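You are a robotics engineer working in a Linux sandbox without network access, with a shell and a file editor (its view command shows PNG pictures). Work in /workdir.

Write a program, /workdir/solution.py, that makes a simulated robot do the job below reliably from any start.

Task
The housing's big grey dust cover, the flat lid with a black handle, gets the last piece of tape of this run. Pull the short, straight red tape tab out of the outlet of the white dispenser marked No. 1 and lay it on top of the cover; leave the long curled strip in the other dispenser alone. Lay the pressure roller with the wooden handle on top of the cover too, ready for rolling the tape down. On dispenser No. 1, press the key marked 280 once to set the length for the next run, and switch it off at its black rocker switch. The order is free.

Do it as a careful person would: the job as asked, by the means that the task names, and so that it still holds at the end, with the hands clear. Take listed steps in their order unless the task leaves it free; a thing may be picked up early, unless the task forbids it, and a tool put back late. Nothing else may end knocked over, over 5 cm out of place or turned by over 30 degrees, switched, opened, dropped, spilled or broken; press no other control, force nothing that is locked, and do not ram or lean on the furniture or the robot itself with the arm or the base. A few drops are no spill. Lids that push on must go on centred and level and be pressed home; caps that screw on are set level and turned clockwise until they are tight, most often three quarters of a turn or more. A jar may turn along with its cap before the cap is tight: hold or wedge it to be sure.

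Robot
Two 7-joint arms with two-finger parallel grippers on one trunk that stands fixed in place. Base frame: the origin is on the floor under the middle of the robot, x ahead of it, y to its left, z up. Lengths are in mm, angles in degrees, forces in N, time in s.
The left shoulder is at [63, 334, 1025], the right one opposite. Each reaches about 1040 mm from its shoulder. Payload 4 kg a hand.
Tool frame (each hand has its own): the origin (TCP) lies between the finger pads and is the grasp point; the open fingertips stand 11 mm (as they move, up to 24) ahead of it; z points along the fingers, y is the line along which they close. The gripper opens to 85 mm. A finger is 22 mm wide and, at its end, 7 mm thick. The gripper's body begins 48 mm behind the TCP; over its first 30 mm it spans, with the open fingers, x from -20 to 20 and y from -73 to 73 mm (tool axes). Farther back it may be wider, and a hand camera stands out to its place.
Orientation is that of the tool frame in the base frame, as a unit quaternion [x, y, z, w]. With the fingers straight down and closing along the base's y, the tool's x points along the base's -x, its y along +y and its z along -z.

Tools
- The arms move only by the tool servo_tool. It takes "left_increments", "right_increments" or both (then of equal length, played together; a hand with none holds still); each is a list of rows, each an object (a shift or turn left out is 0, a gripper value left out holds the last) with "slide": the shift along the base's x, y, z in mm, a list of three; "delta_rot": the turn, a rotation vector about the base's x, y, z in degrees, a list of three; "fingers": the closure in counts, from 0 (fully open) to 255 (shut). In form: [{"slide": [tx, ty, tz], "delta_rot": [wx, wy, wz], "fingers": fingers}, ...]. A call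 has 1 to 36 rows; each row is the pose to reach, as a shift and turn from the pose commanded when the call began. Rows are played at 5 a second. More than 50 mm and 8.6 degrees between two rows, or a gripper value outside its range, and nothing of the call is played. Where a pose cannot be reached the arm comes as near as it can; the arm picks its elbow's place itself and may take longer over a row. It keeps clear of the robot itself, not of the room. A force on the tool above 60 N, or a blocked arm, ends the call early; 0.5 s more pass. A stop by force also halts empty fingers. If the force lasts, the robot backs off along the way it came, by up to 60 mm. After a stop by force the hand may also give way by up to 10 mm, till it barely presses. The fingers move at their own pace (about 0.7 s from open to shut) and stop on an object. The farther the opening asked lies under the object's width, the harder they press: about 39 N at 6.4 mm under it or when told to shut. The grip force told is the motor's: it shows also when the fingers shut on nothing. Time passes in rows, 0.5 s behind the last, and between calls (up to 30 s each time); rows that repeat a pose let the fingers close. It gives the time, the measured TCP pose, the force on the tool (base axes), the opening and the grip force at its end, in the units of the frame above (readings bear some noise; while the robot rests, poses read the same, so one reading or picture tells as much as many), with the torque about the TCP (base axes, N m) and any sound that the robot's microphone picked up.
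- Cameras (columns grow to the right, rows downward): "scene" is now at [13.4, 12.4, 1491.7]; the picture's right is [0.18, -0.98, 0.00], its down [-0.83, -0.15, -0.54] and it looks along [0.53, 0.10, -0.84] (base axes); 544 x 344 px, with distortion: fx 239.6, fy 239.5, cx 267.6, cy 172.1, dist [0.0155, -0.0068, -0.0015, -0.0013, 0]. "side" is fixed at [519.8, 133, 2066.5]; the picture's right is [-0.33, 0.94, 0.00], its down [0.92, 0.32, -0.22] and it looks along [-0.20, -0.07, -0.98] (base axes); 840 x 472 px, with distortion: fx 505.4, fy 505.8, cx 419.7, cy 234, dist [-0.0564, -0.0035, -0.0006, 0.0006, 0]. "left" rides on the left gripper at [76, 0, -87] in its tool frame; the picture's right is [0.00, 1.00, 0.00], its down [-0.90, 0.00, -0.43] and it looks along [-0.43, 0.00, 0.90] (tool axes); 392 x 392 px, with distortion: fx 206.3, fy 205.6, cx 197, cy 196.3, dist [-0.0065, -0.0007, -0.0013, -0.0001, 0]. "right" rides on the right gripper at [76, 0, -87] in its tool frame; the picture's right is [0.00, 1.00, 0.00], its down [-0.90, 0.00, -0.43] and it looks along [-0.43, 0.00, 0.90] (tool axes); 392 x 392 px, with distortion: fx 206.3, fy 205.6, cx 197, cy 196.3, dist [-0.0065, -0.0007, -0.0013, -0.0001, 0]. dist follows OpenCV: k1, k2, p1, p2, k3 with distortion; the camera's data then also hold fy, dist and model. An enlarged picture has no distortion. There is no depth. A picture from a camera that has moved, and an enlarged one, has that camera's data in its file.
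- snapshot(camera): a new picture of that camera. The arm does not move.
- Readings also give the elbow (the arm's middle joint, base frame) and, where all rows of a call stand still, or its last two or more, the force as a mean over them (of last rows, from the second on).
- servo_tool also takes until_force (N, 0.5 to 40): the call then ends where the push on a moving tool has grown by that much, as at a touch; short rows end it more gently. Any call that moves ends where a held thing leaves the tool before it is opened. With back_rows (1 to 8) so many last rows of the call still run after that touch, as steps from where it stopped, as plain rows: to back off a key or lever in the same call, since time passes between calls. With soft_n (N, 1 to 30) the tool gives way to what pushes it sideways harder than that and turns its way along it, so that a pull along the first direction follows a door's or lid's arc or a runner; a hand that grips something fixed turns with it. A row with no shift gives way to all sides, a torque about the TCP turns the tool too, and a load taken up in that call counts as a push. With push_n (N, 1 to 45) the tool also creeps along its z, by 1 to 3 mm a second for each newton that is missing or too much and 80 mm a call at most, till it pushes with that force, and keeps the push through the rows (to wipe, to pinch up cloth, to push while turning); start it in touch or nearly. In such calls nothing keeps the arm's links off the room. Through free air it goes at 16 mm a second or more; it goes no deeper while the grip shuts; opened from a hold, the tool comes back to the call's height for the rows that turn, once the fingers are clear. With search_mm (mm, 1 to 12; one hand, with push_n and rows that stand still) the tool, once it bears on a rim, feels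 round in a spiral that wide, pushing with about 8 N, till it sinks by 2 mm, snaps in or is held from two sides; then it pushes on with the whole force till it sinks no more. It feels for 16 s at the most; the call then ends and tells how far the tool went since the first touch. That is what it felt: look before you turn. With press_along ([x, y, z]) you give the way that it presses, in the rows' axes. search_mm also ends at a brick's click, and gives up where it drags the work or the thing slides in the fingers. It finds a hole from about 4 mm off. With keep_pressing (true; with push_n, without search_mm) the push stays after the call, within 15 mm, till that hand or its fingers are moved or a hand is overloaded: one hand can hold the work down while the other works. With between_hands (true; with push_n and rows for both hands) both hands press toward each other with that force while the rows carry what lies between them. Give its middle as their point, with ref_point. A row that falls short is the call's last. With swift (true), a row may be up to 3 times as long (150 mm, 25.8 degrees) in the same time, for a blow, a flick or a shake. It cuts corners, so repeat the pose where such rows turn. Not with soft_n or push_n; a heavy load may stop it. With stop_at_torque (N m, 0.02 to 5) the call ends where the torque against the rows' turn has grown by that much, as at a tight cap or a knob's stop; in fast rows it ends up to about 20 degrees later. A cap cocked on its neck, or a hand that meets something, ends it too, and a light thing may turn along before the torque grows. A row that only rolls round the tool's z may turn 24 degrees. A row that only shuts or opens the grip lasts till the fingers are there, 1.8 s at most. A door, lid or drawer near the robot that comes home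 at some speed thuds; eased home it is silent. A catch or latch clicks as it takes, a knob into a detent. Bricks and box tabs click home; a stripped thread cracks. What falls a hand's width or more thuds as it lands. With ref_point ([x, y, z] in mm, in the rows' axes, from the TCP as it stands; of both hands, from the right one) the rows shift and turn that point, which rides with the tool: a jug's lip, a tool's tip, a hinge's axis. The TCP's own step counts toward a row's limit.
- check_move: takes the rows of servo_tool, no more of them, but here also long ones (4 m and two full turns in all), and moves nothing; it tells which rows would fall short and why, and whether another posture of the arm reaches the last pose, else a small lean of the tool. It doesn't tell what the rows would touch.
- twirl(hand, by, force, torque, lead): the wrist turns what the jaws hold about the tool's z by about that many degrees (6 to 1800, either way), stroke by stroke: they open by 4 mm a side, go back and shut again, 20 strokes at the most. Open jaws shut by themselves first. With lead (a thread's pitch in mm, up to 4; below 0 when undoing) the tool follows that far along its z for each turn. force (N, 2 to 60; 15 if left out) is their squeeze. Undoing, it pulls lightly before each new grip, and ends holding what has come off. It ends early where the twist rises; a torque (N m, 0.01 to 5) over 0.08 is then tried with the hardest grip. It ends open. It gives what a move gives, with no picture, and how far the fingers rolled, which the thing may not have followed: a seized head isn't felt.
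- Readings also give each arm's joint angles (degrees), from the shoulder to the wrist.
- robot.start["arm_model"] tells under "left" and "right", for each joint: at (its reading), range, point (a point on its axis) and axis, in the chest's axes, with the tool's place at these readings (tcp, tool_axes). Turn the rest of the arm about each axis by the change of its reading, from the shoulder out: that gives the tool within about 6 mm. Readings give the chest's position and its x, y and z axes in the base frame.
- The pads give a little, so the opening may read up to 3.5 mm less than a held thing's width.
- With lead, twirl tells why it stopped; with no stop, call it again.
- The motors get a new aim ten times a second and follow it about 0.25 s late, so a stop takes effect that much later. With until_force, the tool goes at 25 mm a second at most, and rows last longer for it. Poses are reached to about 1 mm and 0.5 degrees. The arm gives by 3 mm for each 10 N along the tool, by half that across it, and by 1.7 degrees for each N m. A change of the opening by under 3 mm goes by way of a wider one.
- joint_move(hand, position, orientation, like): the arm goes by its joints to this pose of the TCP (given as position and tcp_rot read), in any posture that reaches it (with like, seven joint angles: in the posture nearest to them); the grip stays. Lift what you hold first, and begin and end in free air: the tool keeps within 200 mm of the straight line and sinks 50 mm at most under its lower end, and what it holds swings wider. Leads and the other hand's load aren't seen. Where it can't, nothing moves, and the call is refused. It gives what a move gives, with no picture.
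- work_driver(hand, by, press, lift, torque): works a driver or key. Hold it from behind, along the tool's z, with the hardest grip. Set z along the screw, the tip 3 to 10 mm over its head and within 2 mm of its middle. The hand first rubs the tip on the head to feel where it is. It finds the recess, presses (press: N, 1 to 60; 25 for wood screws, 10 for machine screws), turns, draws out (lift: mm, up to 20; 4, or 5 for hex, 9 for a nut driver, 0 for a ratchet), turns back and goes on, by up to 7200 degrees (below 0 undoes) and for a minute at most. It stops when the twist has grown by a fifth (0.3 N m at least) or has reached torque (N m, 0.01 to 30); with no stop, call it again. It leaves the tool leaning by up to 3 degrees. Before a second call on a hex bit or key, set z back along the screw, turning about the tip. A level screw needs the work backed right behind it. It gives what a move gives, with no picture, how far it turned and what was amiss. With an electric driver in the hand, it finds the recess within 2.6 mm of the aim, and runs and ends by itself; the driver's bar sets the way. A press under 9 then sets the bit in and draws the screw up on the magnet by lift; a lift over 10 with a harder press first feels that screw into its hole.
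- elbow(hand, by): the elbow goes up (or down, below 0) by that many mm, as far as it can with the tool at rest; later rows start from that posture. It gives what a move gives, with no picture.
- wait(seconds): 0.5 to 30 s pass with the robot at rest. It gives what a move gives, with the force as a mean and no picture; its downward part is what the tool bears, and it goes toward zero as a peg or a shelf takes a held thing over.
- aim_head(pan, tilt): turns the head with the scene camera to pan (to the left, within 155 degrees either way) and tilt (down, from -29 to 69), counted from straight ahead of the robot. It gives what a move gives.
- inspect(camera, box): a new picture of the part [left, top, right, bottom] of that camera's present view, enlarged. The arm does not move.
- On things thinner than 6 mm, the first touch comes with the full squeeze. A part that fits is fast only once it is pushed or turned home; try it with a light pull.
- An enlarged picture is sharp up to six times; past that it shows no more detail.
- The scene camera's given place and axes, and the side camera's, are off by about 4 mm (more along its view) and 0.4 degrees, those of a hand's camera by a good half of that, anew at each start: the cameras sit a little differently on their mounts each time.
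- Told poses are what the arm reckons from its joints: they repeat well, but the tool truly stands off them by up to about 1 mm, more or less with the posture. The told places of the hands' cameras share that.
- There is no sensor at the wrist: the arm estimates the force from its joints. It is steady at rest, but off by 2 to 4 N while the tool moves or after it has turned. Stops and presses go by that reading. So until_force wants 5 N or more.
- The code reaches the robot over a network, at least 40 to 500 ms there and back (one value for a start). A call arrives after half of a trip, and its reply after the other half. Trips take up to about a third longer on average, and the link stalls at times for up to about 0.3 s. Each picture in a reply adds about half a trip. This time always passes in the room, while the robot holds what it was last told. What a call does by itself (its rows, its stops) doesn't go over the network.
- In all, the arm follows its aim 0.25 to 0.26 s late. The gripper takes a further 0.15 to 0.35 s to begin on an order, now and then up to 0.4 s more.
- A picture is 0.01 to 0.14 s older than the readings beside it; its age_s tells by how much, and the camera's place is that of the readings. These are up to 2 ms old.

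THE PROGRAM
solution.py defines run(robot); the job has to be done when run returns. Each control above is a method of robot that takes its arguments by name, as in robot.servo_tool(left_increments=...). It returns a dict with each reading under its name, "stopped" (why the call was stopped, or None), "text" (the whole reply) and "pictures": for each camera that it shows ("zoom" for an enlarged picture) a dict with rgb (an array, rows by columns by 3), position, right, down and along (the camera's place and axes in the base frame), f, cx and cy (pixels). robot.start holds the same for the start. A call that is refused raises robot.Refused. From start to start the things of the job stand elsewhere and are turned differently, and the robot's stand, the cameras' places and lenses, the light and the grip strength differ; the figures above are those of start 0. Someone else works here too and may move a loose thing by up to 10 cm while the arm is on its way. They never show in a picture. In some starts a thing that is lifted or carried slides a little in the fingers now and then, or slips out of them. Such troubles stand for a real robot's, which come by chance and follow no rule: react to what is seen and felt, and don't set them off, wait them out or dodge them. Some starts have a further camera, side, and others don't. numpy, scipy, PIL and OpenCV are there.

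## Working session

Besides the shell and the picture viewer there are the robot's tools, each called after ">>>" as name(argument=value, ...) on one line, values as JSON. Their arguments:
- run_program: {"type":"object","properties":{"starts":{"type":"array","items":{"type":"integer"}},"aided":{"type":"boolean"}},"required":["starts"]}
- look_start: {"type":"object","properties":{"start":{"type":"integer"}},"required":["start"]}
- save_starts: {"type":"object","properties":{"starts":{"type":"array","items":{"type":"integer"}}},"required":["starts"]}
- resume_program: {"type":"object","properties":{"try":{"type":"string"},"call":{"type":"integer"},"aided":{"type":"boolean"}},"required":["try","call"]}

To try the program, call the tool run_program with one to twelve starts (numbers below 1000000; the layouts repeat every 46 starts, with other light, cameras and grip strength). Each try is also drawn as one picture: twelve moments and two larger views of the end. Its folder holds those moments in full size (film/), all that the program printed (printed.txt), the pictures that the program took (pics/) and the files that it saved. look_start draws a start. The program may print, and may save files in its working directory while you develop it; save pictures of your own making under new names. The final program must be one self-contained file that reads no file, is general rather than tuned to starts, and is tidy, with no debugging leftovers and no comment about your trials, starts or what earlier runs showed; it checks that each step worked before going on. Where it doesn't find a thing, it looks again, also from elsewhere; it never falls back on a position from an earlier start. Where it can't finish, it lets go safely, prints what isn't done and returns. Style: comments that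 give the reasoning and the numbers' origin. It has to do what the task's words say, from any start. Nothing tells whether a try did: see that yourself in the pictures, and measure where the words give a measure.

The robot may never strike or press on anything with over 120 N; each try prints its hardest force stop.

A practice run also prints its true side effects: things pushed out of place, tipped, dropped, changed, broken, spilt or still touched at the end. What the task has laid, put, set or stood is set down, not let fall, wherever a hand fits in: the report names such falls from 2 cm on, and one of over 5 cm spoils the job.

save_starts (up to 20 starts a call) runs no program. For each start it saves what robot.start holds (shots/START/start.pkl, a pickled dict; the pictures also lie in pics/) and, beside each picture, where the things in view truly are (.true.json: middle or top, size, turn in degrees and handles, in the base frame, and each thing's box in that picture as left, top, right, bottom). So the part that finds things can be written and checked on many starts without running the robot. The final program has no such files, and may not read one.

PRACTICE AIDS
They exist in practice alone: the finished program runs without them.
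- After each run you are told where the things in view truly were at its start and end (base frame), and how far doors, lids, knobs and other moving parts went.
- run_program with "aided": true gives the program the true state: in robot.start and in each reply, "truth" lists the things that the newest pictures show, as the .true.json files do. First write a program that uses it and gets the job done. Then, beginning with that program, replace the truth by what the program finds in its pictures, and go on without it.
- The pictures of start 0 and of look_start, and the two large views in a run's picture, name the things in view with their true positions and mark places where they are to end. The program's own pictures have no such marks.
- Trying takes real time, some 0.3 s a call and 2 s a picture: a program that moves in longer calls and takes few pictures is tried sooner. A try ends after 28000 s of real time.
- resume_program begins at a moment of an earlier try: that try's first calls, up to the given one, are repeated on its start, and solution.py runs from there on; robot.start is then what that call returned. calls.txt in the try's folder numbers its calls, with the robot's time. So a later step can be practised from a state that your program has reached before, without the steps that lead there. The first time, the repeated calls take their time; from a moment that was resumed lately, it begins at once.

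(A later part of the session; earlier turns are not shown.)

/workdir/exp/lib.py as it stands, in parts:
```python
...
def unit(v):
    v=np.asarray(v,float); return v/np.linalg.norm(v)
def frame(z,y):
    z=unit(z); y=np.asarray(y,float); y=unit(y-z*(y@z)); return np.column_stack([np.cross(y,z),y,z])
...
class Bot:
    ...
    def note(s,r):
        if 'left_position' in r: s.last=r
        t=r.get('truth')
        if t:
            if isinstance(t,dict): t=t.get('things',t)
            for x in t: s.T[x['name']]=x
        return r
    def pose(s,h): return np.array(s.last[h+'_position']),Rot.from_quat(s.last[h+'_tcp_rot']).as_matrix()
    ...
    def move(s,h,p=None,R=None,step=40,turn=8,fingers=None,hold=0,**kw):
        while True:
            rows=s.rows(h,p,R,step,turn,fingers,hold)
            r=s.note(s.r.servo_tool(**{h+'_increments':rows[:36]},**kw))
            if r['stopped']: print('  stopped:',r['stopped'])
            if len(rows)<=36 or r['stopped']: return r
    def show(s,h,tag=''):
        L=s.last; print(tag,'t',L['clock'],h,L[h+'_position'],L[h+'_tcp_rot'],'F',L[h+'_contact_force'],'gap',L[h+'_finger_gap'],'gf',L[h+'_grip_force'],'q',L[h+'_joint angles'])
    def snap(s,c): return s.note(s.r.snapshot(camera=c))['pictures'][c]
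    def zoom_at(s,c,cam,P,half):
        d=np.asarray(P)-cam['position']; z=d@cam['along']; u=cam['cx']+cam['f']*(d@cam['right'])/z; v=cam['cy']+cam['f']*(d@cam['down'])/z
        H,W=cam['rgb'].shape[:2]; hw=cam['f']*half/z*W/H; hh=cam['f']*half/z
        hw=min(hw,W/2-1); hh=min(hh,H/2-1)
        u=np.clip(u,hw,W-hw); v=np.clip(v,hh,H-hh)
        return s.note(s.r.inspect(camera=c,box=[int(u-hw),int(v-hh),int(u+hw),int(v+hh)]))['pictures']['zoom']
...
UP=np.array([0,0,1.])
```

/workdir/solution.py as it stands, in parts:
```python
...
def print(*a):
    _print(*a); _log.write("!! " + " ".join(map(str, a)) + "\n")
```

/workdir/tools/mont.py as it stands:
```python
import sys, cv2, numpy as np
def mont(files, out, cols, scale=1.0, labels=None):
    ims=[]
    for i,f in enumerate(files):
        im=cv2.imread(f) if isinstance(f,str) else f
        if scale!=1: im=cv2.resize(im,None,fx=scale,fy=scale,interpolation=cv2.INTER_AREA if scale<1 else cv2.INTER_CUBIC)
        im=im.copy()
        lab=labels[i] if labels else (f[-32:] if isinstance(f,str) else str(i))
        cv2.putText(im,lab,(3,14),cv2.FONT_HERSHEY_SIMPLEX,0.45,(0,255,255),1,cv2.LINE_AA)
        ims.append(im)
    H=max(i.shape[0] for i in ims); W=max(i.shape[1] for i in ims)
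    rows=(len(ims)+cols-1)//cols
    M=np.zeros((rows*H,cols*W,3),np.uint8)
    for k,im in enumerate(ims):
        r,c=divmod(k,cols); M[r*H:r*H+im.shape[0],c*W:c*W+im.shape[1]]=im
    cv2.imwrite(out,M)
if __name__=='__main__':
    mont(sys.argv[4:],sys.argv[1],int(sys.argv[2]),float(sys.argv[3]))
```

```bash
cd /workdir && ls runs/011_start0; cut -c1-260 runs/011_start0/log.txt | sed -e 's/ el=.*\] / /' | head -90
```

```text
calls.txt
film
film.png
log.txt
pics
printed.txt
solution.py
t=5.7 joint right n=0 uf=None p=[330.2, -420.4, 1200.5] F=[-0.4, -0.7, -0.8] gap=85.3 gf=0.0 q=[-7.3, -3.4, 10.4, 81.5, 0.7, 101.9, 168.0]  
t=8.3 joint left n=0 uf=None p=[329.8, 329.9, 1219.9] F=[0.9, -2.1, 0.0] gap=85.3 gf=0.1 q=[3.8, -4.5, 3.6, 78.8, 0.2, 105.7, 149.9]  
aim_head {'pan': 0, 'tilt': 56}
snapshot {'camera': 'scene'}
   >> find_dispensers -> [P([466.0, -300.7, 934.0],8.0),P([483.8, -441.6, 934.0],8.0)]
t=13.9 servo right n=9 uf=None p=[477.2, -375.5, 1056.9] F=[0.4, 0.3, 0.1] gap=85.3 gf=0.0 q=[-0.1, 15.2, 8.3, 86.6, -2.1, 78.3, 106.2]  
snapshot {'camera': 'right'}
inspect {'camera': 'right', 'box': [105, 16, 277, 187]}
t=17.0 servo right n=6 uf=None p=[493.7, -517.8, 1056.8] F=[-0.2, 2.0, -2.5] gap=85.3 gf=0.1 q=[-16.2, 22.6, 11.6, 76.2, -4.7, 81.7, 125.5]  
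snapshot {'camera': 'right'}
inspect {'camera': 'right', 'box': [106, 16, 278, 187]}
   >> fit_panel -> P([478.2, -446.9, 938.2],7.8)
inspect {'camera': 'right', 'box': [281, 88, 347, 153]}
   >> read -> {'1': 0.56, '2': 0.91}
t=21.6 joint right n=0 uf=None p=[329.4, -420.2, 1200.0] F=[0.1, -2.0, 0.2] gap=85.3 gf=0.0 q=[-12.7, -3.4, 5.7, 81.5, 0.1, 101.8, 168.6]  
aim_head {'pan': 30, 'tilt': 54}
snapshot {'camera': 'scene'}
   >> find_dispensers -> [P([464.0, -301.0, 934.0],8.0),P([479.5, -440.2, 934.0],6.0)]
t=27.3 servo right n=9 uf=None p=[475.2, -375.9, 1057.6] F=[0.1, 0.8, 0.1] gap=85.3 gf=0.1 q=[-4.2, 15.2, 3.2, 86.4, -0.9, 78.6, 105.5]  
snapshot {'camera': 'right'}
inspect {'camera': 'right', 'box': [108, 17, 278, 187]}
   >> fit_panel -> P([460.0, -306.7, 938.2],7.8)
inspect {'camera': 'right', 'box': [282, 90, 347, 155]}
   >> read -> {'1': 0.93, '2': 0.44}
t=32.1 servo right n=12 uf=None p=[475.0, -375.7, 1057.6] F=[1.5, 2.4, -1.9] gap=85.3 gf=0.1 q=[5.6, 15.2, 16.3, 86.9, -4.5, 78.7, 19.1]  
t=35.7 servo right n=14 uf=None p=[449.1, -231.7, 1061.4] F=[2.8, 1.0, -1.6] gap=85.3 gf=0.1 q=[34.3, 13.2, 25.9, 89.6, -5.7, 78.7, -90.1]  
snapshot {'camera': 'right'}
inspect {'camera': 'right', 'box': [113, 21, 273, 182]}
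   >> fit_panel -> P([460.6, -301.9, 935.7],7.8)
t=39.9 servo right n=12 uf=None p=[475.4, -375.4, 1057.9] F=[1.4, 1.7, -1.6] gap=85.3 gf=0.1 q=[6.0, 15.1, 17.0, 87.0, -4.9, 78.5, 19.7]  
   >> true_up -> P([460.3, -304.3, 938.2],7.8)
t=43.5 servo right n=14 uf=None p=[471.2, -380.1, 1062.3] F=[0.8, 0.7, -0.4] gap=85.3 gf=0.0 q=[-5.5, 14.3, 2.2, 86.8, -0.6, 78.6, 105.5]  
snapshot {'camera': 'right'}
inspect {'camera': 'right', 'box': [114, 17, 275, 179]}
   >> fit_panel -> P([460.5, -304.6, 938.4],7.8)
   >> read -> {'---': 0.86, '60': 0.2, '280': 0.23, '680': 0.33}
   >> read_display -> ---
   >> read -> {'60': 0.89, '280': 0.38, '680': 0.41}
   >> read -> {'60': 0.4, '280': 0.69, '680': 0.67}
   >> read -> {'60': 0.33, '280': 0.41, '680': 0.63}
t=46.8 servo right n=1 uf=None p=[471.3, -379.8, 1061.3] F=[0.8, 1.0, -1.3] gap=0.0 gf=31.2 q=[-5.4, 14.4, 2.2, 86.9, -0.6, 78.5, 105.4]  
t=48.6 servo right n=5 uf=None p=[473.4, -302.3, 996.2] F=[0.7, 0.6, -1.1] gap=0.0 gf=31.4 q=[4.5, 17.0, 1.1, 95.7, -0.3, 67.2, 94.3]  
t=50.6 servo right n=6 uf=12.0 p=[474.0, -303.1, 973.7] F=[1.7, 1.2, -1.3] gap=0.0 gf=31.5 q=[4.3, 18.4, 0.9, 98.3, -0.3, 63.2, 94.5]  
t=55.9 servo right n=19 uf=7 p=[473.2, -303.3, 978.3] F=[-2.2, -0.8, 0.0] gap=0.0 gf=31.6 q=[3.9, 18.2, 0.7, 97.6, -0.4, 64.3, 94.6]  
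   >> press -> None
t=57.6 servo right n=5 uf=None p=[471.9, -380.0, 1061.3] F=[-2.6, -1.0, 1.6] gap=0.0 gf=31.6 q=[-4.9, 14.7, 3.1, 86.4, -0.9, 79.0, 105.7]  
snapshot {'camera': 'right'}
inspect {'camera': 'right', 'box': [115, 18, 276, 180]}
   >> fit_panel -> P([460.5, -304.4, 938.4],7.8)
   >> read -> {'---': 0.86, '60': 0.2, '280': 0.23, '680': 0.33}
   >> read_display -> ---
!! press the key 280: the display shows '---'
t=62.8 joint right n=0 uf=None p=[330.0, -419.8, 1200.1] F=[-4.2, -1.5, 2.9] gap=0.0 gf=32.0 q=[-14.5, -3.3, 3.6, 81.4, 0.4, 101.8, 168.0]  
t=65.4 servo right n=9 uf=None p=[471.2, -380.1, 1061.4] F=[-1.0, -0.2, 2.5] gap=0.0 gf=30.7 q=[-6.1, 14.5, 1.4, 86.7, -0.4, 78.7, 105.5]  
snapshot {'camera': 'right'}
inspect {'camera': 'right', 'box': [115, 17, 277, 179]}
   >> fit_panel -> P([460.4, -304.5, 938.2],7.8)
   >> read -> {'---': 0.86, '60': 0.2, '280': 0.23, '680': 0.33}
   >> read_display -> ---
   >> read -> {'60': 0.88, '280': 0.38, '680': 0.41}
   >> read -> {'60': 0.4, '280': 0.67, '680': 0.65}
   >> read -> {'60': 0.34, '280': 0.4, '680': 0.62}
t=67.5 servo right n=1 uf=None p=[471.0, -380.1, 1061.6] F=[-1.0, -0.5, 2.8] gap=0.0 gf=31.7 q=[-6.1, 14.4, 1.4, 86.8, -0.4, 78.7, 105.6]  
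t=69.3 servo right n=5 uf=None p=[473.3, -302.4, 996.3] F=[-2.1, 0.4, 1.1] gap=0.0 gf=31.6 q=[4.1, 17.1, 0.8, 95.6, -0.4, 67.3, 94.3]  
t=71.3 servo right n=6 uf=12.0 p=[473.7, -302.6, 972.7] F=[0.2, 0.2, -0.2] gap=0.0 gf=31.6 q=[4.0, 18.6, 0.6, 98.1, -0.4, 63.4, 94.3]  
t=76.4 servo right n=19 uf=10 p=[473.9, -302.6, 973.1] F=[0.3, -1.3, -0.4] gap=0.0 gf=31.6 q=[3.8, 18.5, 0.4, 98.1, -0.3, 63.4, 94.2]  
   >> press -> None
t=78.2 servo right n=5 uf=None p=[470.8, -380.3, 1062.3] F=[-1.1, -0.1, 0.6] gap=0.0 gf=31.8 q=[-5.0, 14.6, 2.8, 86.4, -0.6, 79.2, 105.9]  
snapshot {'camera': 'right'}
inspect {'camera': 'right', 'box': [117, 18, 278, 179]}
   >> fit_panel -> P([460.5, -304.5, 938.3],7.8)
   >> read -> {'---': 0.85, '60': 0.2, '280': 0.23, '680': 0.33}
   >> read_display -> ---
!! press the key 280: the display shows '---'
t=83.4 joint right n=0 uf=None p=[330.3, -420.2, 1199.8] F=[-2.5, -1.3, 1.2] gap=0.0 gf=31.8 q=[-14.7, -3.2, 3.5, 81.4, 0.4, 101.8, 168.3]  
t=86.0 servo right n=9 uf=None p=[470.5, -379.4, 1061.8] F=[-1.6, 0.3, 2.4] gap=0.0 gf=31.0 q=[-3.8, 14.2, 4.4, 87.1, -1.2, 78.5, 106.0]  
snapshot {'camera': 'right'}
inspect {'camera': 'right', 'box': [115, 19, 277, 180]}
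   >> fit_panel -> P([460.3, -304.6, 938.4],7.8)
   >> read -> {'---': 0.86, '60': 0.19, '280': 0.23, '680': 0.33}
   >> read_display -> ---
   >> read -> {'60': 0.88, '280': 0.39, '680': 0.42}
   >> read -> {'60': 0.41, '280': 0.69, '680': 0.67}
   >> read -> {'60': 0.34, '280': 0.42, '680': 0.64}
t=88.0 servo right n=1 uf=None p=[470.3, -379.6, 1062.1] F=[-1.6, -0.1, 2.2] gap=0.0 gf=31.3 q=[-3.8, 14.1, 4.4, 87.2, -1.2, 78.4, 106.1]  
t=89.8 servo right n=5 uf=None p=[473.6, -302.2, 995.4] F=[-0.3, -0.1, 2.0] gap=0.0 gf=31.1 q=[4.0, 17.3, 0.5, 95.4, -0.1, 67.4, 94.2]  
t=91.8 servo right n=6 uf=12.0 p=[474.0, -303.4, 974.3] F=[-0.1, -0.2, -1.1] gap=0.0 gf=31.6 q=[3.8, 18.6, 0.3, 97.8, -0.1, 63.7, 94.3]  
t=97.0 servo right n=19 uf=13 p=[473.4, -303.3, 975.1] F=[-0.5, -1.1, 0.2] gap=0.0 gf=31.2 q=[3.6, 18.4, 0.1, 97.9, -0.1, 63.7, 94.3]  
   >> press -> None
t=98.8 servo right n=5 uf=None p=[471.8, -380.3, 1061.7] F=[-1.3, -0.9, 0.1] gap=0.0 gf=31.5 q=[-5.3, 14.5, 2.5, 86.7, -0.7, 78.7, 105.7]  
```

View /workdir/runs/011_start0/film.png

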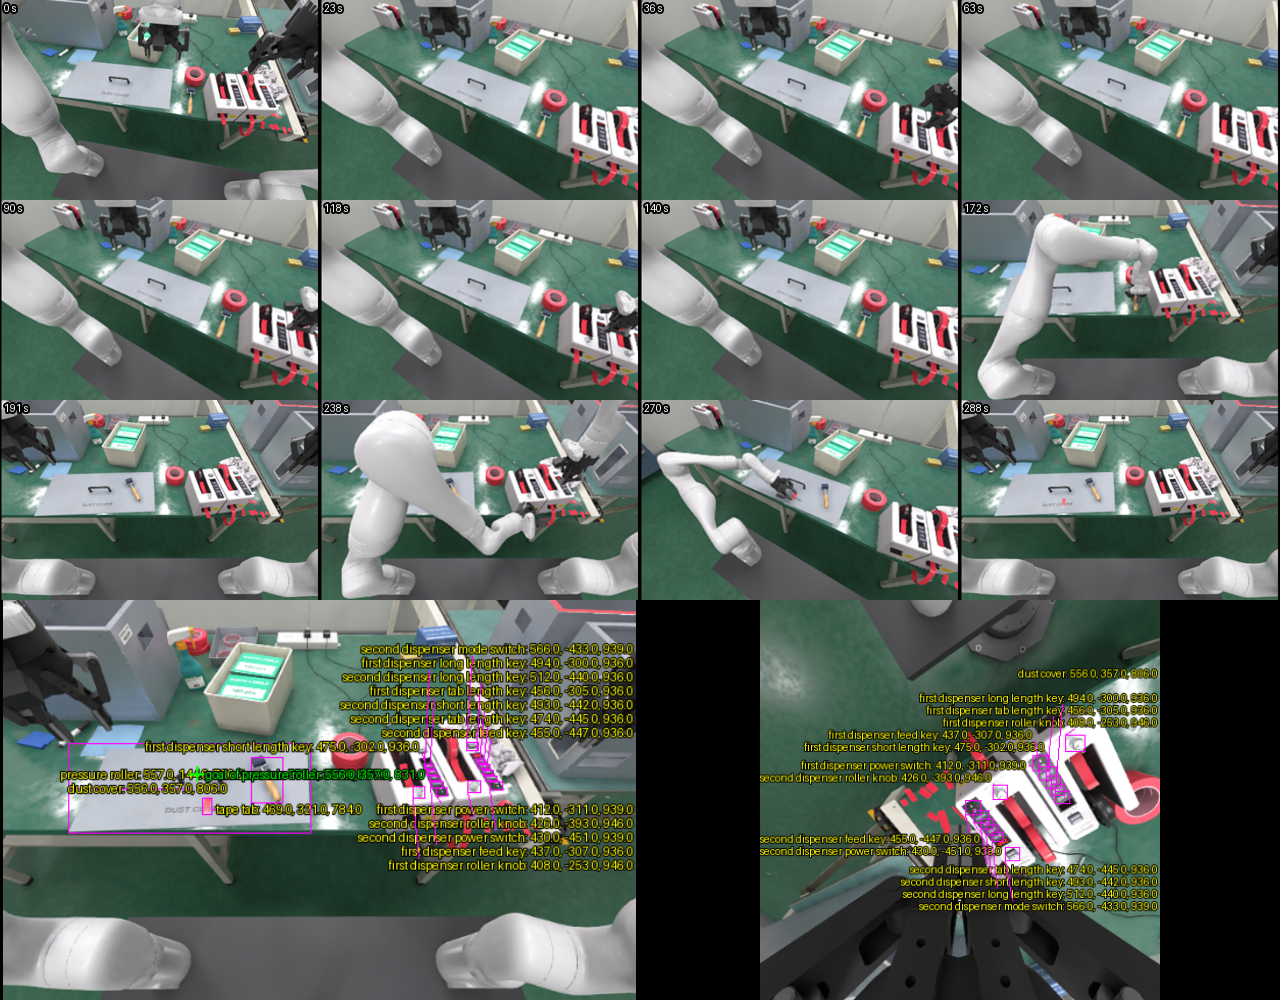

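```bash
cd /workdir && cut -c1-260 runs/011_start0/log.txt | sed -e 's/ el=.*\] / /' | tail -n +112 | grep -v '^snapshot\|^inspect\|^aim' | cut -c1-200; ls runs/011_start0/pics | grep png | tr '\n' ' '; sed -n 26,32p runs/011_start0/calls.txt | cut -c1-300
```

```text
t=119.3 servo right n=5 uf=None p=[471.5, -379.5, 1061.6] F=[1.2, -0.4, -1.0] gap=0.0 gf=31.2 q=[-5.1, 14.5, 2.4, 86.6, -0.5, 78.8, 105.1]  
   >> fit_panel -> P([460.5, -304.4, 938.4],7.8)
   >> read -> {'---': 0.86, '60': 0.2, '280': 0.23, '680': 0.33}
   >> read_display -> ---
!! press the key 280: the display shows '---'
t=124.5 joint right n=0 uf=None p=[330.1, -420.4, 1200.1] F=[0.0, -1.7, 0.3] gap=0.0 gf=31.0 q=[-15.1, -3.4, 3.3, 81.5, 0.2, 101.6, 168.4]  
!! Not done: press the key 280
t=127.1 servo right n=9 uf=None p=[471.2, -379.5, 1061.8] F=[0.9, 0.5, -0.8] gap=0.0 gf=31.8 q=[-4.2, 14.5, 4.2, 86.6, -1.6, 79.0, 106.4]  
   >> fit_panel -> P([460.5, -304.5, 938.4],7.8)
   >> read -> {'---': 0.86, '60': 0.19, '280': 0.23, '680': 0.33}
   >> read_display -> ---
t=129.1 servo right n=1 uf=None p=[470.8, -379.7, 1062.0] F=[1.0, 0.5, -0.9] gap=0.0 gf=31.4 q=[-4.3, 14.4, 4.2, 86.7, -1.6, 78.9, 106.5]  
t=130.9 servo right n=5 uf=None p=[417.1, -309.8, 1002.3] F=[-0.4, -0.6, 0.5] gap=0.0 gf=31.1 q=[3.1, 9.9, -0.1, 104.0, 0.2, 66.4, 94.6]  
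t=132.9 servo right n=6 uf=12.0 p=[417.6, -310.2, 980.0] F=[0.6, 0.3, 0.2] gap=0.0 gf=31.2 q=[3.1, 10.9, -0.2, 107.2, 0.4, 61.6, 94.3]  
t=138.1 servo right n=19 uf=8 p=[417.0, -311.1, 980.1] F=[0.5, 0.7, -0.6] gap=0.0 gf=31.5 q=[2.8, 10.8, -0.3, 107.3, 0.4, 61.5, 94.4]  
   >> press -> None
t=139.9 servo right n=5 uf=None p=[472.1, -379.8, 1062.8] F=[-0.3, -0.4, -0.1] gap=0.0 gf=31.4 q=[-4.7, 14.7, 3.2, 86.2, -1.0, 79.2, 105.8]  
   >> fit_panel -> P([460.4, -304.6, 938.3],7.8)
   >> read_display -> 
t=145.0 joint right n=0 uf=None p=[330.0, -419.6, 1200.2] F=[-0.5, -1.1, -0.8] gap=0.0 gf=31.4 q=[-14.5, -3.4, 3.7, 81.4, 0.3, 101.8, 168.3]  
   >> find_cover -> P([560.0, 360.3, 787.2],2.0)
   >> find_handles -> [P([453.6, -101.5, 796.2],179.6),P([453.6, -101.5, 796.2],-0.4),P([1245.8, -433.8, 796.2],93.1),P([1245.8, -433.8, 796.2],-86.9)]
   >> find_roller -> P([453.6, -101.5, 796.2],-0.4)
t=151.3 servo left n=1 uf=None p=[329.7, 330.0, 1219.9] F=[-1.0, -1.3, -0.5] gap=44.3 gf=0.1 q=[3.9, -4.5, 3.6, 78.8, 0.4, 105.7, 149.8]  
t=154.9 servo left n=14 uf=None p=[471.5, -102.0, 1002.6] F=[-0.4, 0.4, 0.6] gap=44.3 gf=0.0 q=[39.9, 43.4, -15.7, 51.6, 10.8, 86.2, 128.3]  
   >> find_handles -> [P([445.6, -105.6, 796.2],-179.8),P([445.6, -105.6, 796.2],0.2)]
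   >> find_roller -> P([445.6, -105.6, 796.2],0.2)
t=156.4 servo left n=1 uf=None p=[463.8, -104.9, 1002.4] F=[0.3, 0.7, 0.8] gap=44.3 gf=0.0 q=[40.5, 42.8, -15.7, 52.7, 10.7, 85.6, 126.9]  
t=161.6 servo left n=22 uf=12.0 p=[463.8, -105.5, 895.2] F=[-0.5, -1.4, 0.0] gap=44.3 gf=0.0 q=[39.6, 46.9, -15.8, 65.1, 12.3, 69.5, 125.0]  
t=163.8 servo left n=7 uf=12.0 p=[463.0, -105.3, 862.0] F=[0.1, 1.5, 0.7] gap=44.3 gf=0.1 q=[39.6, 48.9, -15.6, 67.8, 12.9, 65.1, 123.9]  
   >> find_handles -> [P([448.6, -104.8, 796.2],179.7),P([448.6, -104.8, 796.2],-0.3)]
t=167.7 servo left n=13 uf=12.0 p=[463.7, -106.0, 812.4] F=[0.9, -1.3, 0.0] gap=44.3 gf=0.2 q=[39.9, 52.2, -14.3, 70.8, 12.9, 58.4, 124.3]  
t=169.3 servo left n=1 uf=None p=[463.9, -106.2, 812.9] F=[0.8, -0.7, -0.2] gap=23.5 gf=39.0 q=[39.9, 52.1, -14.3, 70.7, 13.0, 58.5, 124.3]  
t=171.7 servo left n=8 uf=12.0 p=[463.7, -106.3, 840.6] F=[-1.3, 0.2, -3.1] gap=23.5 gf=39.1 q=[39.6, 50.2, -15.0, 69.3, 12.6, 61.9, 124.6]  
t=175.3 servo left n=14 uf=None p=[540.9, 135.9, 840.6] F=[-1.8, -1.9, -2.3] gap=23.5 gf=39.1 q=[15.9, 41.0, -9.8, 87.8, 8.1, 52.0, 124.5]  
   >> find_cover -> None
t=181.6 servo left n=16 uf=6 p=[541.0, 135.3, 816.2] F=[1.0, 1.3, 0.6] gap=23.5 gf=38.7 q=[16.8, 43.0, -8.5, 88.9, 7.9, 48.6, 124.5] stopped in row 16 (left hand): the force on the tool changed by as 
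t=183.0 servo left n=1 uf=None p=[540.8, 136.1, 816.4] F=[1.4, 1.3, 0.3] gap=44.3 gf=0.1 q=[16.7, 43.0, -8.6, 89.1, 8.0, 48.5, 124.6]  
t=185.0 servo left n=6 uf=None p=[540.7, 135.9, 1053.7] F=[0.9, 0.6, 0.6] gap=44.3 gf=0.0 q=[16.0, 29.7, -10.7, 65.9, 5.4, 84.8, 127.1]  
t=187.5 joint left n=0 uf=None p=[329.5, 330.4, 1220.1] F=[2.0, -0.7, -0.4] gap=44.3 gf=0.1 q=[0.7, -4.6, 0.7, 78.9, 0.3, 105.6, 150.2]  
   >> find_cover -> P([560.0, 360.3, 787.2],2.0)
   >> find_handles -> [P([533.5, 134.2, 796.2],-153.5),P([533.5, 134.2, 796.2],26.5)]
   >> find_roller -> P([533.5, 134.2, 796.2],26.5)
   >> find_cover -> P([560.0, 360.3, 787.2],2.0)
t=196.2 servo right n=9 uf=None p=[401.6, -358.5, 1061.9] F=[0.4, -0.9, -0.7] gap=0.0 gf=30.7 q=[-7.8, 5.1, -3.1, 98.3, 0.3, 76.5, 102.5]  
   >> fit_panel -> P([459.4, -303.7, 938.6],7.8)
   >> find_tab_tip -> P([332.3, -264.2, 864.6],7.8)
t=202.0 joint right n=0 uf=None p=[329.9, -419.9, 1200.0] F=[-1.6, -1.2, -0.7] gap=0.0 gf=31.7 q=[-15.3, -3.4, 3.2, 81.5, 0.1, 101.7, 168.3]  
t=203.4 servo left n=1 uf=None p=[329.9, 330.2, 1220.2] F=[1.5, -0.2, -0.2] gap=35.6 gf=0.1 q=[0.5, -4.5, 0.9, 78.7, -0.1, 105.7, 150.5]  
t=210.9 joint left n=0 uf=None p=[339.4, -252.1, 1098.0] F=[2.4, -1.5, -0.4] gap=35.6 gf=0.0 q=[59.6, 18.4, -13.9, 112.0, -47.8, -23.2, 93.2]  
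check: every row is in reach
t=213.0 servo left n=5 uf=None p=[302.0, -257.3, 1000.9] F=[2.5, 0.3, -0.2] gap=35.6 gf=0.1 q=[73.5, 38.7, -13.1, 122.7, -39.0, -68.2, 92.0]  
t=218.2 servo left n=22 uf=12.0 p=[301.1, -257.3, 894.6] F=[-0.6, 0.4, 1.4] gap=35.6 gf=0.1 q=[81.8, 64.4, -4.0, 118.9, -36.3, -94.9, 91.1]  
t=220.4 servo left n=7 uf=12.0 p=[301.4, -257.3, 862.4] F=[0.2, 0.0, 0.0] gap=35.6 gf=0.1 q=[81.5, 69.4, -4.2, 116.5, -36.0, -97.3, 89.8]  
t=223.0 servo right n=9 uf=None p=[401.6, -358.4, 1062.2] F=[-1.3, -0.4, -0.4] gap=0.0 gf=31.3 q=[-8.5, 5.2, -3.7, 98.1, 0.1, 76.8, 102.6]  
   >> fit_panel -> P([459.4, -303.8, 938.6],7.8)
   >> find_tab_tip -> P([332.4, -264.2, 864.6],7.8)
t=226.5 servo left n=6 uf=12.0 p=[322.8, -254.1, 863.2] F=[-1.0, -0.2, -1.4] gap=35.6 gf=0.0 q=[79.5, 69.2, -2.4, 116.8, -33.3, -96.3, 88.7]  
t=227.9 servo left n=1 uf=None p=[322.8, -254.2, 863.2] F=[0.2, 0.0, -1.1] gap=1.1 gf=38.5 q=[79.7, 69.2, -2.6, 116.5, -34.1, -96.1, 89.0]  
t=233.2 servo left n=22 uf=12.0 p=[341.1, -251.6, 907.8] F=[-0.9, -0.1, -0.9] gap=1.1 gf=38.6 q=[56.3, 44.5, -19.3, 121.5, -22.2, -55.3, 70.6]  
t=238.4 servo left n=22 uf=12.0 p=[314.4, -255.3, 947.6] F=[1.1, 0.1, 0.4] gap=1.1 gf=38.5 q=[60.7, 38.0, -19.2, 121.7, -30.3, -51.1, 73.7]  
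t=239.8 servo right n=3 uf=None p=[401.5, -358.3, 1062.5] F=[0.5, -0.9, -1.4] gap=0.0 gf=30.7 q=[-8.5, 5.2, -3.7, 98.0, 0.1, 76.9, 102.7]  
   >> fit_panel -> P([459.4, -303.8, 938.7],7.8)
   >> find_tab_tip -> None
t=245.6 joint right n=0 uf=None p=[330.2, -420.0, 1200.3] F=[-0.8, -2.3, 0.0] gap=0.0 gf=31.5 q=[-15.9, -3.4, 2.6, 81.4, 0.1, 101.7, 168.7]  
t=250.8 servo left n=22 uf=None p=[511.7, 101.1, 1022.8] F=[0.1, -1.9, -0.2] gap=1.1 gf=38.7 q=[-52.6, 55.9, -86.2, 117.1, 23.8, 15.1, 75.7]  
t=253.8 servo left n=11 uf=None p=[472.2, 330.5, 915.2] F=[1.6, -0.9, 0.7] gap=1.1 gf=38.9 q=[-82.0, 80.3, -86.5, 113.5, 30.1, 42.3, 100.2]  
   >> find_cover -> P([557.0, 360.1, 787.2],2.0)
t=257.1 servo left n=1 uf=None p=[472.9, 330.3, 898.1] F=[1.4, -0.9, 0.1] gap=1.1 gf=38.9 q=[-81.8, 82.3, -84.7, 113.7, 31.5, 41.2, 101.5]  
t=260.5 servo left n=13 uf=12.0 p=[472.7, 330.2, 849.5] F=[-1.2, 1.6, 1.6] gap=1.1 gf=38.9 q=[-81.1, 86.3, -79.5, 113.8, 35.5, 38.6, 103.9]  
t=264.5 servo left n=16 uf=12.0 p=[457.0, 329.7, 814.3] F=[-0.5, -1.3, -1.3] gap=1.1 gf=38.7 q=[-75.1, 83.5, -73.3, 107.0, 29.1, 47.5, 94.9]  
t=265.9 servo left n=1 uf=None p=[457.0, 329.6, 814.3] F=[-0.3, -1.2, -1.4] gap=10.0 gf=0.0 q=[-75.1, 83.5, -73.3, 107.0, 29.1, 47.5, 94.9]  
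t=267.3 servo left n=1 uf=None p=[457.2, 329.7, 814.3] F=[0.1, -1.2, -2.0] gap=20.0 gf=0.0 q=[-75.1, 83.5, -73.3, 107.0, 29.1, 47.5, 94.9]  
t=268.7 servo left n=1 uf=None p=[457.2, 329.6, 814.2] F=[0.0, -1.4, -1.7] gap=30.0 gf=0.1 q=[-75.1, 83.5, -73.3, 107.0, 29.1, 47.5, 94.9]  
t=270.1 servo left n=1 uf=None p=[457.2, 329.6, 814.2] F=[-0.2, -1.3, -1.5] gap=45.1 gf=0.0 q=[-75.1, 83.5, -73.3, 107.0, 29.1, 47.5, 94.9]  
t=273.9 servo left n=15 uf=None p=[442.0, 329.2, 854.2] F=[-0.3, -0.5, -2.0] gap=45.1 gf=0.0 q=[-77.5, 79.4, -76.8, 109.8, 26.2, 48.9, 93.0]  
t=275.9 servo left n=5 uf=None p=[441.0, 328.7, 1054.6] F=[-1.1, -1.8, -2.2] gap=45.1 gf=0.0 q=[-80.6, 62.2, -95.0, 100.5, 10.0, 65.2, 84.4]  
t=283.0 joint left n=0 uf=None p=[329.4, 329.9, 1220.0] F=[-1.0, -0.8, -0.6] gap=45.1 gf=0.0 q=[1.8, -4.7, 1.9, 78.9, 0.1, 105.6, 149.9]  
   >> find_cover -> P([560.0, 360.3, 787.2],2.0)
   >> find_laid_tab -> P([470.4, 322.8, 787.2],-175.6)
000_left.png 000_right.png 000_scene.png 000_side.png 005_scene.png 007_right.png 008_zoom.png 011_right.png 012_zoom.png 013_zoom.png 017_scene.png 019_right.png 020_zoom.png 021_zoom.png 026_right.png 027_zoom.png 031_right.png 032_zoom.png 040_right.png 041_zoom.png 045_right.png 046_zoom.png 054_right.png 055_zoom.png 059_right.png 060_zoom.png 068_right.png 069_zoom.png 073_right.png 074_zoom.png 082_right.png 083_zoom.png 087_right.png 088_zoom.png 095_right.png 097_zoom.png 100_scene.png 102_scene.png 105_left.png 110_left.png 117_scene.png 124_scene.png 126_scene.png 128_scene.png 130_right.png 131_zoom.png 132_zoom.png 143_right.png 144_zoom.png 145_zoom.png 152_right.png 153_zoom.png 154_zoom.png 160_scene.png 174_scene.png 176_scene.png 177_zoom.png 26 44.4 s inspect
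27 46.8 s servo_tool
28 48.6 s servo_tool
29 50.6 s servo_tool
30 55.9 s servo_tool
31 57.6 s servo_tool
32 58.0 s snapshot
```

```bash
cd /workdir && cat > exp/e8.py <<'EOF'
def run(robot):
    b=Bot(robot)
    b.show('right')
    p0,R0=b.pose('right')
    b.move('left',[400,0,1100],frame([0,0,-1],[0,1,0]))
    b.move('left',p0+[-10,130,30],frame([0,-0.8,-0.6],[1,0,0]))
    C=b.snap('left')
    for z in (966,963,962,961,960,959,958,957,956,955,960,975):
        r=b.move('right',[p0[0],p0[1],z],step=2,hold=2); b.show('right',z)
        b.zoom_at('left',C,[475,-302,940],60)
        print([ (n[16:],t['now']) for n,t in b.T.items() if 'first' in n and 'key' in n], [k for k in r if 'sound' in k], r['text'][-200:].replace('\n',' ') if z==957 else '')
EOF
cat exp/lib.py exp/e8.py > solution.py
```

```text
(no output)
```

>>> resume_program(try="runs/011_start0", call=29, aided=true)

```text
start 0: the program ran to its end; ended at 85 s after 27 calls; force stops 0; side effects: disp a key280 is still touched; picture: runs/012_start0/film.png
truly, at the start (base frame, mm): tape tab middle [361.0, -259.0, 859.0], its own corners [[330.0, -253.0, 856.0], [333.0, -273.0, 856.0], [392.0, -265.0, 860.0], [389.0, -245.0, 860.0]], 100% lying open; dust cover middle [556.0, 357.0, 806.0], turned -87.0 degrees; pressure roller middle [482.0, -105.0, 793.0], turned 0.0 degrees; first dispenser short length key middle [475.0, -302.0, 936.0], slid to -0.0 (shut 0.0, open 2.0); first dispenser power switch middle [412.0, -311.0, 939.0], turned to 7.0 degrees (shut -7.0, open 7.0); first dispenser roller knob middle [408.0, -253.0, 946.0], turned to 70.0 degrees (shut -70.0, open 70.0); first dispenser feed key middle [437.0, -307.0, 936.0], slid to -0.0 (shut 0.0, open 2.0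); first dispenser tab length key middle [456.0, -305.0, 936.0], slid to -0.0 (shut 0.0, open 2.0); second dispenser roller knob middle [426.0, -393.0, 946.0], turned to 70.0 degrees (shut -70.0, open 70.0); first dispenser long length key middle [494.0, -300.0, 936.0], slid to -0.0 (shut 0.0, open 2.0); first dispenser mode switch middle [548.0, -293.0, 939.0], turned to -7.0 degrees (shut -7.0, open 7.0); second dispenser power switch middle [430.0, -451.0, 939.0], turned to 7.0 degrees (shut -7.0, open 7.0); second dispenser feed key middle [455.0, -447.0, 936.0], slid to -0.0 (shut 0.0, open 2.0); second dispenser tab length key middle [474.0, -445.0, 936.0], slid to -0.0 (shut 0.0, open 2.0); second dispenser short length key middle [493.0, -442.0, 936.0], slid to -0.0 (shut 0.0, open 2.0); first dispenser reel hub middle [565.0, -238.0, 910.0], turned to 0.0 degrees (shut 0.0, open 360.0)
truly, at the end (base frame, mm): tape tab middle [361.0, -259.0, 859.0], its own corners [[330.0, -253.0, 856.0], [333.0, -273.0, 856.0], [392.0, -265.0, 860.0], [389.0, -245.0, 860.0]], 100% lying open; dust cover middle [556.0, 357.0, 806.0], turned -87.0 degrees; pressure roller middle [482.0, -105.0, 793.0], turned 0.0 degrees; first dispenser short length key middle [475.0, -302.0, 936.0], slid to 0.1 (shut 0.0, open 2.0); first dispenser power switch middle [412.0, -311.0, 939.0], turned to 7.0 degrees (shut -7.0, open 7.0); first dispenser tab length key middle [456.0, -305.0, 936.0], slid to -0.0 (shut 0.0, open 2.0); first dispenser long length key middle [494.0, -300.0, 936.0], slid to -0.0 (shut 0.0, open 2.0); first dispenser feed key middle [437.0, -307.0, 936.0], slid to -0.0 (shut 0.0, open 2.0); first dispenser mode switch middle [548.0, -293.0, 939.0], turned to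 -7.0 degrees (shut -7.0, open 7.0); first dispenser roller knob middle [408.0, -253.0, 946.0], turned to 70.0 degrees (shut -70.0, open 70.0); second dispenser roller knob middle [426.0, -393.0, 946.0], turned to 70.0 degrees (shut -70.0, open 70.0); first tape dispenser middle [483.0, -259.0, 857.0], turned -82.0 degrees; first dispenser reel hub middle [565.0, -238.0, 910.0], turned to 0.0 degrees (shut 0.0, open 360.0); tape roll middle [582.0, -371.0, 909.0], turned -82.0 degrees; second dispenser reel hub middle [583.0, -378.0, 910.0], turned to 0.1 degrees (shut 0.0, open 360.0); second dispenser short length key middle [493.0, -442.0, 936.0], slid to -0.0 (shut 0.0, open 2.0)
truly, parts that move: first dispenser short length key slides from 0 (shut) to 2 (open) mm: -0 at the start, -0 to 1.5 on the way, 0.1 at the end; first dispenser power switch turns from -7 (shut) to 7 (open) degrees: 7 at the start, 7 to 7 on the way, 7 at the end; first dispenser roller knob turns from -70 (shut) to 70 (open) degrees: 70 at the start, 70 to 70 on the way, 70 at the end; first dispenser feed key slides from 0 (shut) to 2 (open) mm: -0 at the start, -0 to -0 on the way, -0 at the end; first dispenser tab length key slides from 0 (shut) to 2 (open) mm: -0 at the start, -0 to -0 on the way, -0 at the end; second dispenser roller knob turns from -70 (shut) to 70 (open) degrees: 70 at the start, 70 to 70 on the way, 70 at the end; first dispenser long length key slides from 0 (shut) to 2 (open) mm: -0 at the start, -0 to -0 on the way, -0 at the end; first dispenser mode switch turns from -7 (shut) to 7 (open) degrees: -7 at the start, -7 to -7 on the way, -7 at the end
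), ('feed key', -0.0)] [] 
961 t 66.8 right [473.2, -302.6, 961.1] [0.657, 0.753, 0.0, -0.001] F [-0.3, 2.1, 4.2] gap 0.0 gf 28.9 q [4.1, 19.3, 0.8, 99.5, -0.4, 61.3, 94.6]
[('short length key', 0.4), ('tab length key', -0.0), ('long length key', -0.0), ('feed key', -0.0)] [] 
960 t 68.7 right [474.1, -303.2, 960.1] [0.658, 0.753, 0.0, -0.001] F [-0.4, 1.2, 3.8] gap 0.0 gf 29.0 q [4.0, 19.5, 0.8, 99.4, -0.4, 61.3, 94.6]
[('short length key', 1.4), ('tab length key', -0.0), ('long length key', -0.0), ('feed key', -0.0)] [] 
959 t 70.6 right [474.1, -303.2, 960.1] [0.658, 0.753, 0.0, -0.001] F [0.1, 0.9, 3.8] gap 0.0 gf 28.6 q [4.1, 19.5, 0.8, 99.4, -0.4, 61.3, 94.6]
[('short length key', 1.4), ('tab length key', -0.0), ('long length key', -0.0), ('feed key', -0.0)] [] 
958 t 72.7 right [474.0, -303.1, 959.9] [0.658, 0.753, 0.0, 0.0] F [-0.2, -0.6, 7.7] gap 0.0 gf 29.1 q [4.1, 19.4, 0.8, 99.5, -0.3, 61.0, 94.5]
[('short length key', 1.5), ('tab length key', -0.0), ('long length key', -0.0), ('feed key', -0.0)] [] 
957 t 74.7 right [474.0, -303.1, 959.8] [0.658, 0.753, 0.001, 0.001] F [-1.5, -1.1, 12.9] gap 0.0 gf 29.1 q [4.1, 19.4, 0.8, 99.6, -0.3, 60.9, 94.5]
[('short length key', 1.5), ('tab length key', -0.0), ('long length key', -0.0), ('feed key', -0.0)] [] ints allow a turn about the tool's z of: [330.0, -150.0] chest position: [-0.0, -0.1, 1024.8] chest axes: [[1.0, 0.0, 0.0002], [0.0, 1.0, -0.0001], [-0.0002, 0.0001, 1.0]] head pan, tilt: [30.0, 54.0]
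956 t 76.8 right [473.9, -303.1, 959.7] [0.658, 0.753, 0.001, 0.001] F [-3.4, -1.6, 20.4] gap 0.0 gf 29.3 q [4.1, 19.3, 0.7, 99.8, -0.3, 60.7, 94.5]
[('short length key', 1.5), ('tab length key', -0.0), ('long length key', -0.0), ('feed key', -0.0)] [] 
955 t 79.1 right [473.9, -303.1, 959.6] [0.658, 0.753, 0.002, 0.003] F [-4.2, -3.0, 27.9] gap 0.0 gf 29.0 q [4.1, 19.2, 0.7, 100.0, -0.2, 60.4, 94.4]
[('short length key', 1.5), ('tab length key', -0.0), ('long length key', -0.0), ('feed key', -0.0)] [] 
960 t 81.0 right [473.9, -303.1, 959.6] [0.658, 0.753, 0.002, 0.003] F [-4.2, -2.9, 27.9] gap 0.0 gf 29.2 q [4.1, 19.2, 0.7, 100.0, -0.2, 60.4, 94.4]
[('short length key', 1.5), ('tab length key', -0.0), ('long length key', -0.0), ('feed key', -0.0)] [] 
975 t 84.2 right [472.5, -301.1, 961.3] [0.657, 0.754, -0.001, -0.002] F [-1.1, 1.1, 1.1] gap 0.0 gf 29.0 q [4.1, 19.3, 0.5, 99.5, -0.3, 61.5, 94.3]
[('short length key', 0.2), ('tab length key', -0.0), ('long length key', -0.0), ('feed key', -0.0)] []
```

```bash
cd /workdir && cut -c1-200 runs/012_start0/printed.txt | head -12; ls runs/012_start0/pics | grep png | tr '\n' ' '; python3 tools/mont.py tmp/m.png 4 1.0 $(ls runs/012_start0/pics/*zoom.png | sed -n '1p;4p;5p;8p;10p;12p') runs/011_start0/pics/032_zoom.png runs/011_start0/pics/041_zoom.png
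```

```text
 t 50.6 right [473.8, -302.9, 973.7] [0.658, 0.753, 0.001, 0.001] F [1.7, 1.2, -1.3] gap 0.0 gf 31.4 q [4.3, 18.4, 0.9, 98.3, -0.3, 63.2, 94.5]
966 t 61.0 right [474.1, -303.2, 966.4] [0.658, 0.753, -0.001, -0.002] F [0.7, 2.0, 0.8] gap 0.0 gf 31.2 q [4.1, 19.1, 0.8, 98.7, -0.4, 62.4, 94.7]
[('short length key', -0.0), ('tab length key', -0.0), ('long length key', -0.0), ('feed key', -0.0)] [] 
963 t 63.1 right [473.8, -302.4, 963.1] [0.658, 0.753, -0.001, -0.002] F [-0.5, 2.1, 1.7] gap 0.0 gf 31.3 q [4.1, 19.3, 0.8, 99.1, -0.4, 61.8, 94.5]
[('short length key', -0.0), ('tab length key', -0.0), ('long length key', -0.0), ('feed key', -0.0)] [] 
962 t 65.0 right [474.2, -303.3, 962.0] [0.658, 0.753, -0.001, -0.002] F [-1.5, 1.8, 1.9] gap 0.0 gf 30.9 q [4.0, 19.4, 0.8, 99.1, -0.4, 61.7, 94.7]
[('short length key', -0.0), ('tab length key', -0.0), ('long length key', -0.0), ('feed key', -0.0)] [] 
961 t 66.8 right [473.2, -302.6, 961.1] [0.657, 0.753, 0.0, -0.001] F [-0.3, 2.1, 4.2] gap 0.0 gf 28.9 q [4.1, 19.3, 0.8, 99.5, -0.4, 61.3, 94.6]
[('short length key', 0.4), ('tab length key', -0.0), ('long length key', -0.0), ('feed key', -0.0)] [] 
960 t 68.7 right [474.1, -303.2, 960.1] [0.658, 0.753, 0.0, -0.001] F [-0.4, 1.2, 3.8] gap 0.0 gf 29.0 q [4.0, 19.5, 0.8, 99.4, -0.4, 61.3, 94.6]
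[('short length key', 1.4), ('tab length key', -0.0), ('long length key', -0.0), ('feed key', -0.0)] [] 
959 t 70.6 right [474.1, -303.2, 960.1] [0.658, 0.753, 0.0, -0.001] F [0.1, 0.9, 3.8] gap 0.0 gf 28.6 q [4.1, 19.5, 0.8, 99.4, -0.4, 61.3, 94.6]
041_left.png 044_zoom.png 046_zoom.png 048_zoom.png 051_zoom.png 053_zoom.png 055_zoom.png 058_zoom.png 060_zoom.png 062_zoom.png 065_zoom.png 067_zoom.png 070_zoom.png 
```

View /workdir/tmp/m.png

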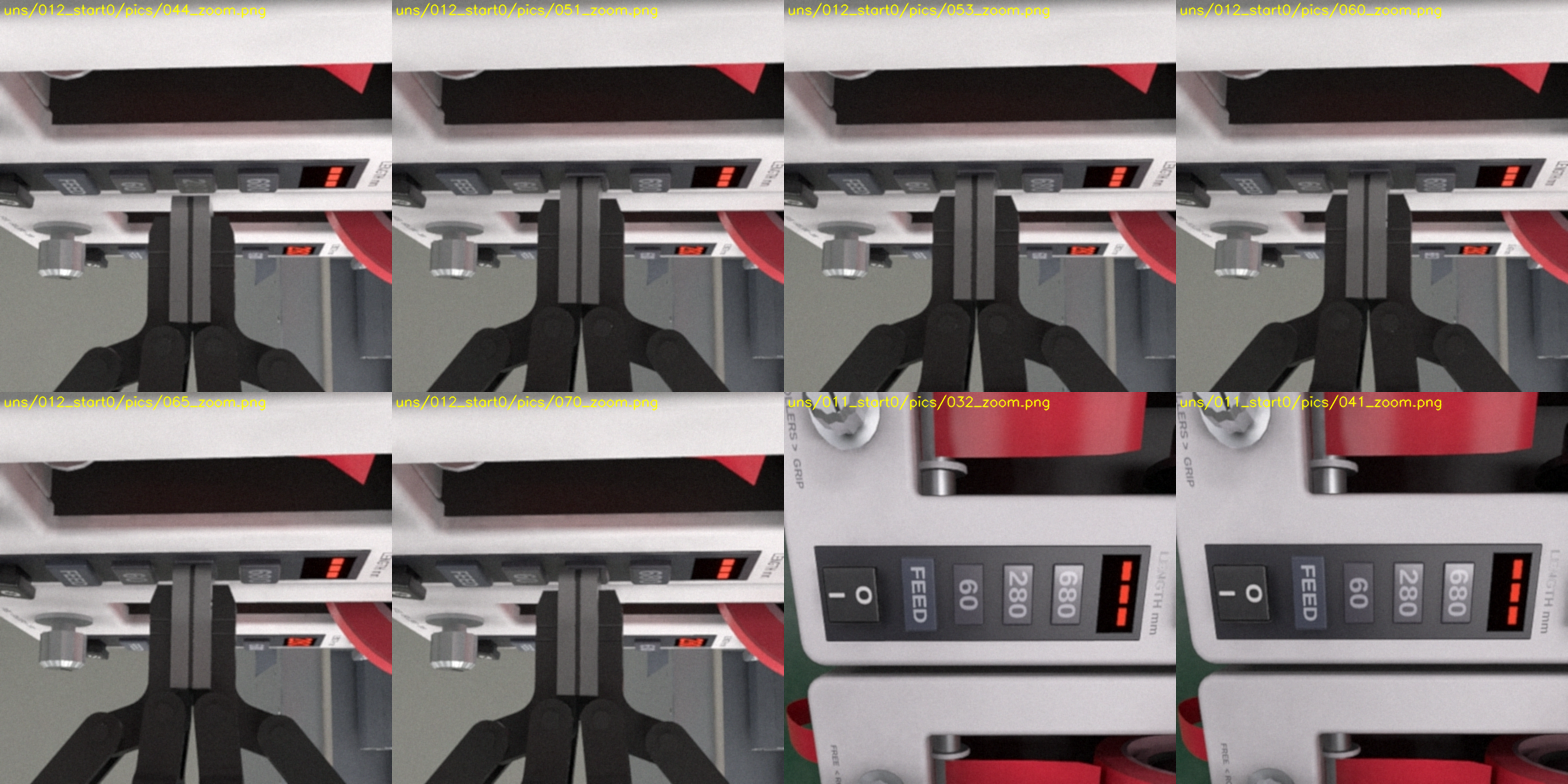

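```bash
cd /workdir && cat > exp/e9.py <<'EOF'
def run(robot):
    b=Bot(robot)
    p0,R0=b.pose('right')
    def tell(r):
        print('KEYS',[k for k in r if not k.startswith(('left','right'))],'| stopped',r['stopped'],'|',' ; '.join(l for l in r['text'].split('\n') if not l.startswith(('left','chest','head','truth')))[:900])
    rows=[{'slide':[0,0,-k]} for k in range(1,25)]+[{'slide':[0,0,0]}]
    tell(b.note(robot.servo_tool(right_increments=rows,until_force=8,back_rows=1)))
    b.move('right',p0)
    tell(b.note(robot.servo_tool(right_increments=rows[:-1],until_force=8)))
    tell(b.note(robot.servo_tool(right_increments=[{'slide':[0,0,20]}])))
    u=unit([0.99,0.132,0])
    b.move('right',p0-u*57+UP*5)
    tell(b.note(robot.servo_tool(right_increments=rows[:-1],until_force=8)))
    b.snap('right'); print(b.T['first dispenser power switch'])
    tell(b.note(robot.servo_tool(right_increments=[{'slide':[0,0,20]}])))
EOF
cat exp/lib.py exp/e9.py > solution.py; python3 - <<'EOF'
import cv2,numpy as np
a=[cv2.resize(cv2.imread(f'/workdir/runs/012_start0/pics/{n}_zoom.png')[140:220,110:290],None,fx=5,fy=5,interpolation=cv2.INTER_CUBIC) for n in ('048','065')]
cv2.imwrite('/workdir/tmp/m.png',np.clip(np.vstack(a)*1.6,0,255).astype(np.uint8))
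EOF
```

```text
(no output)
```

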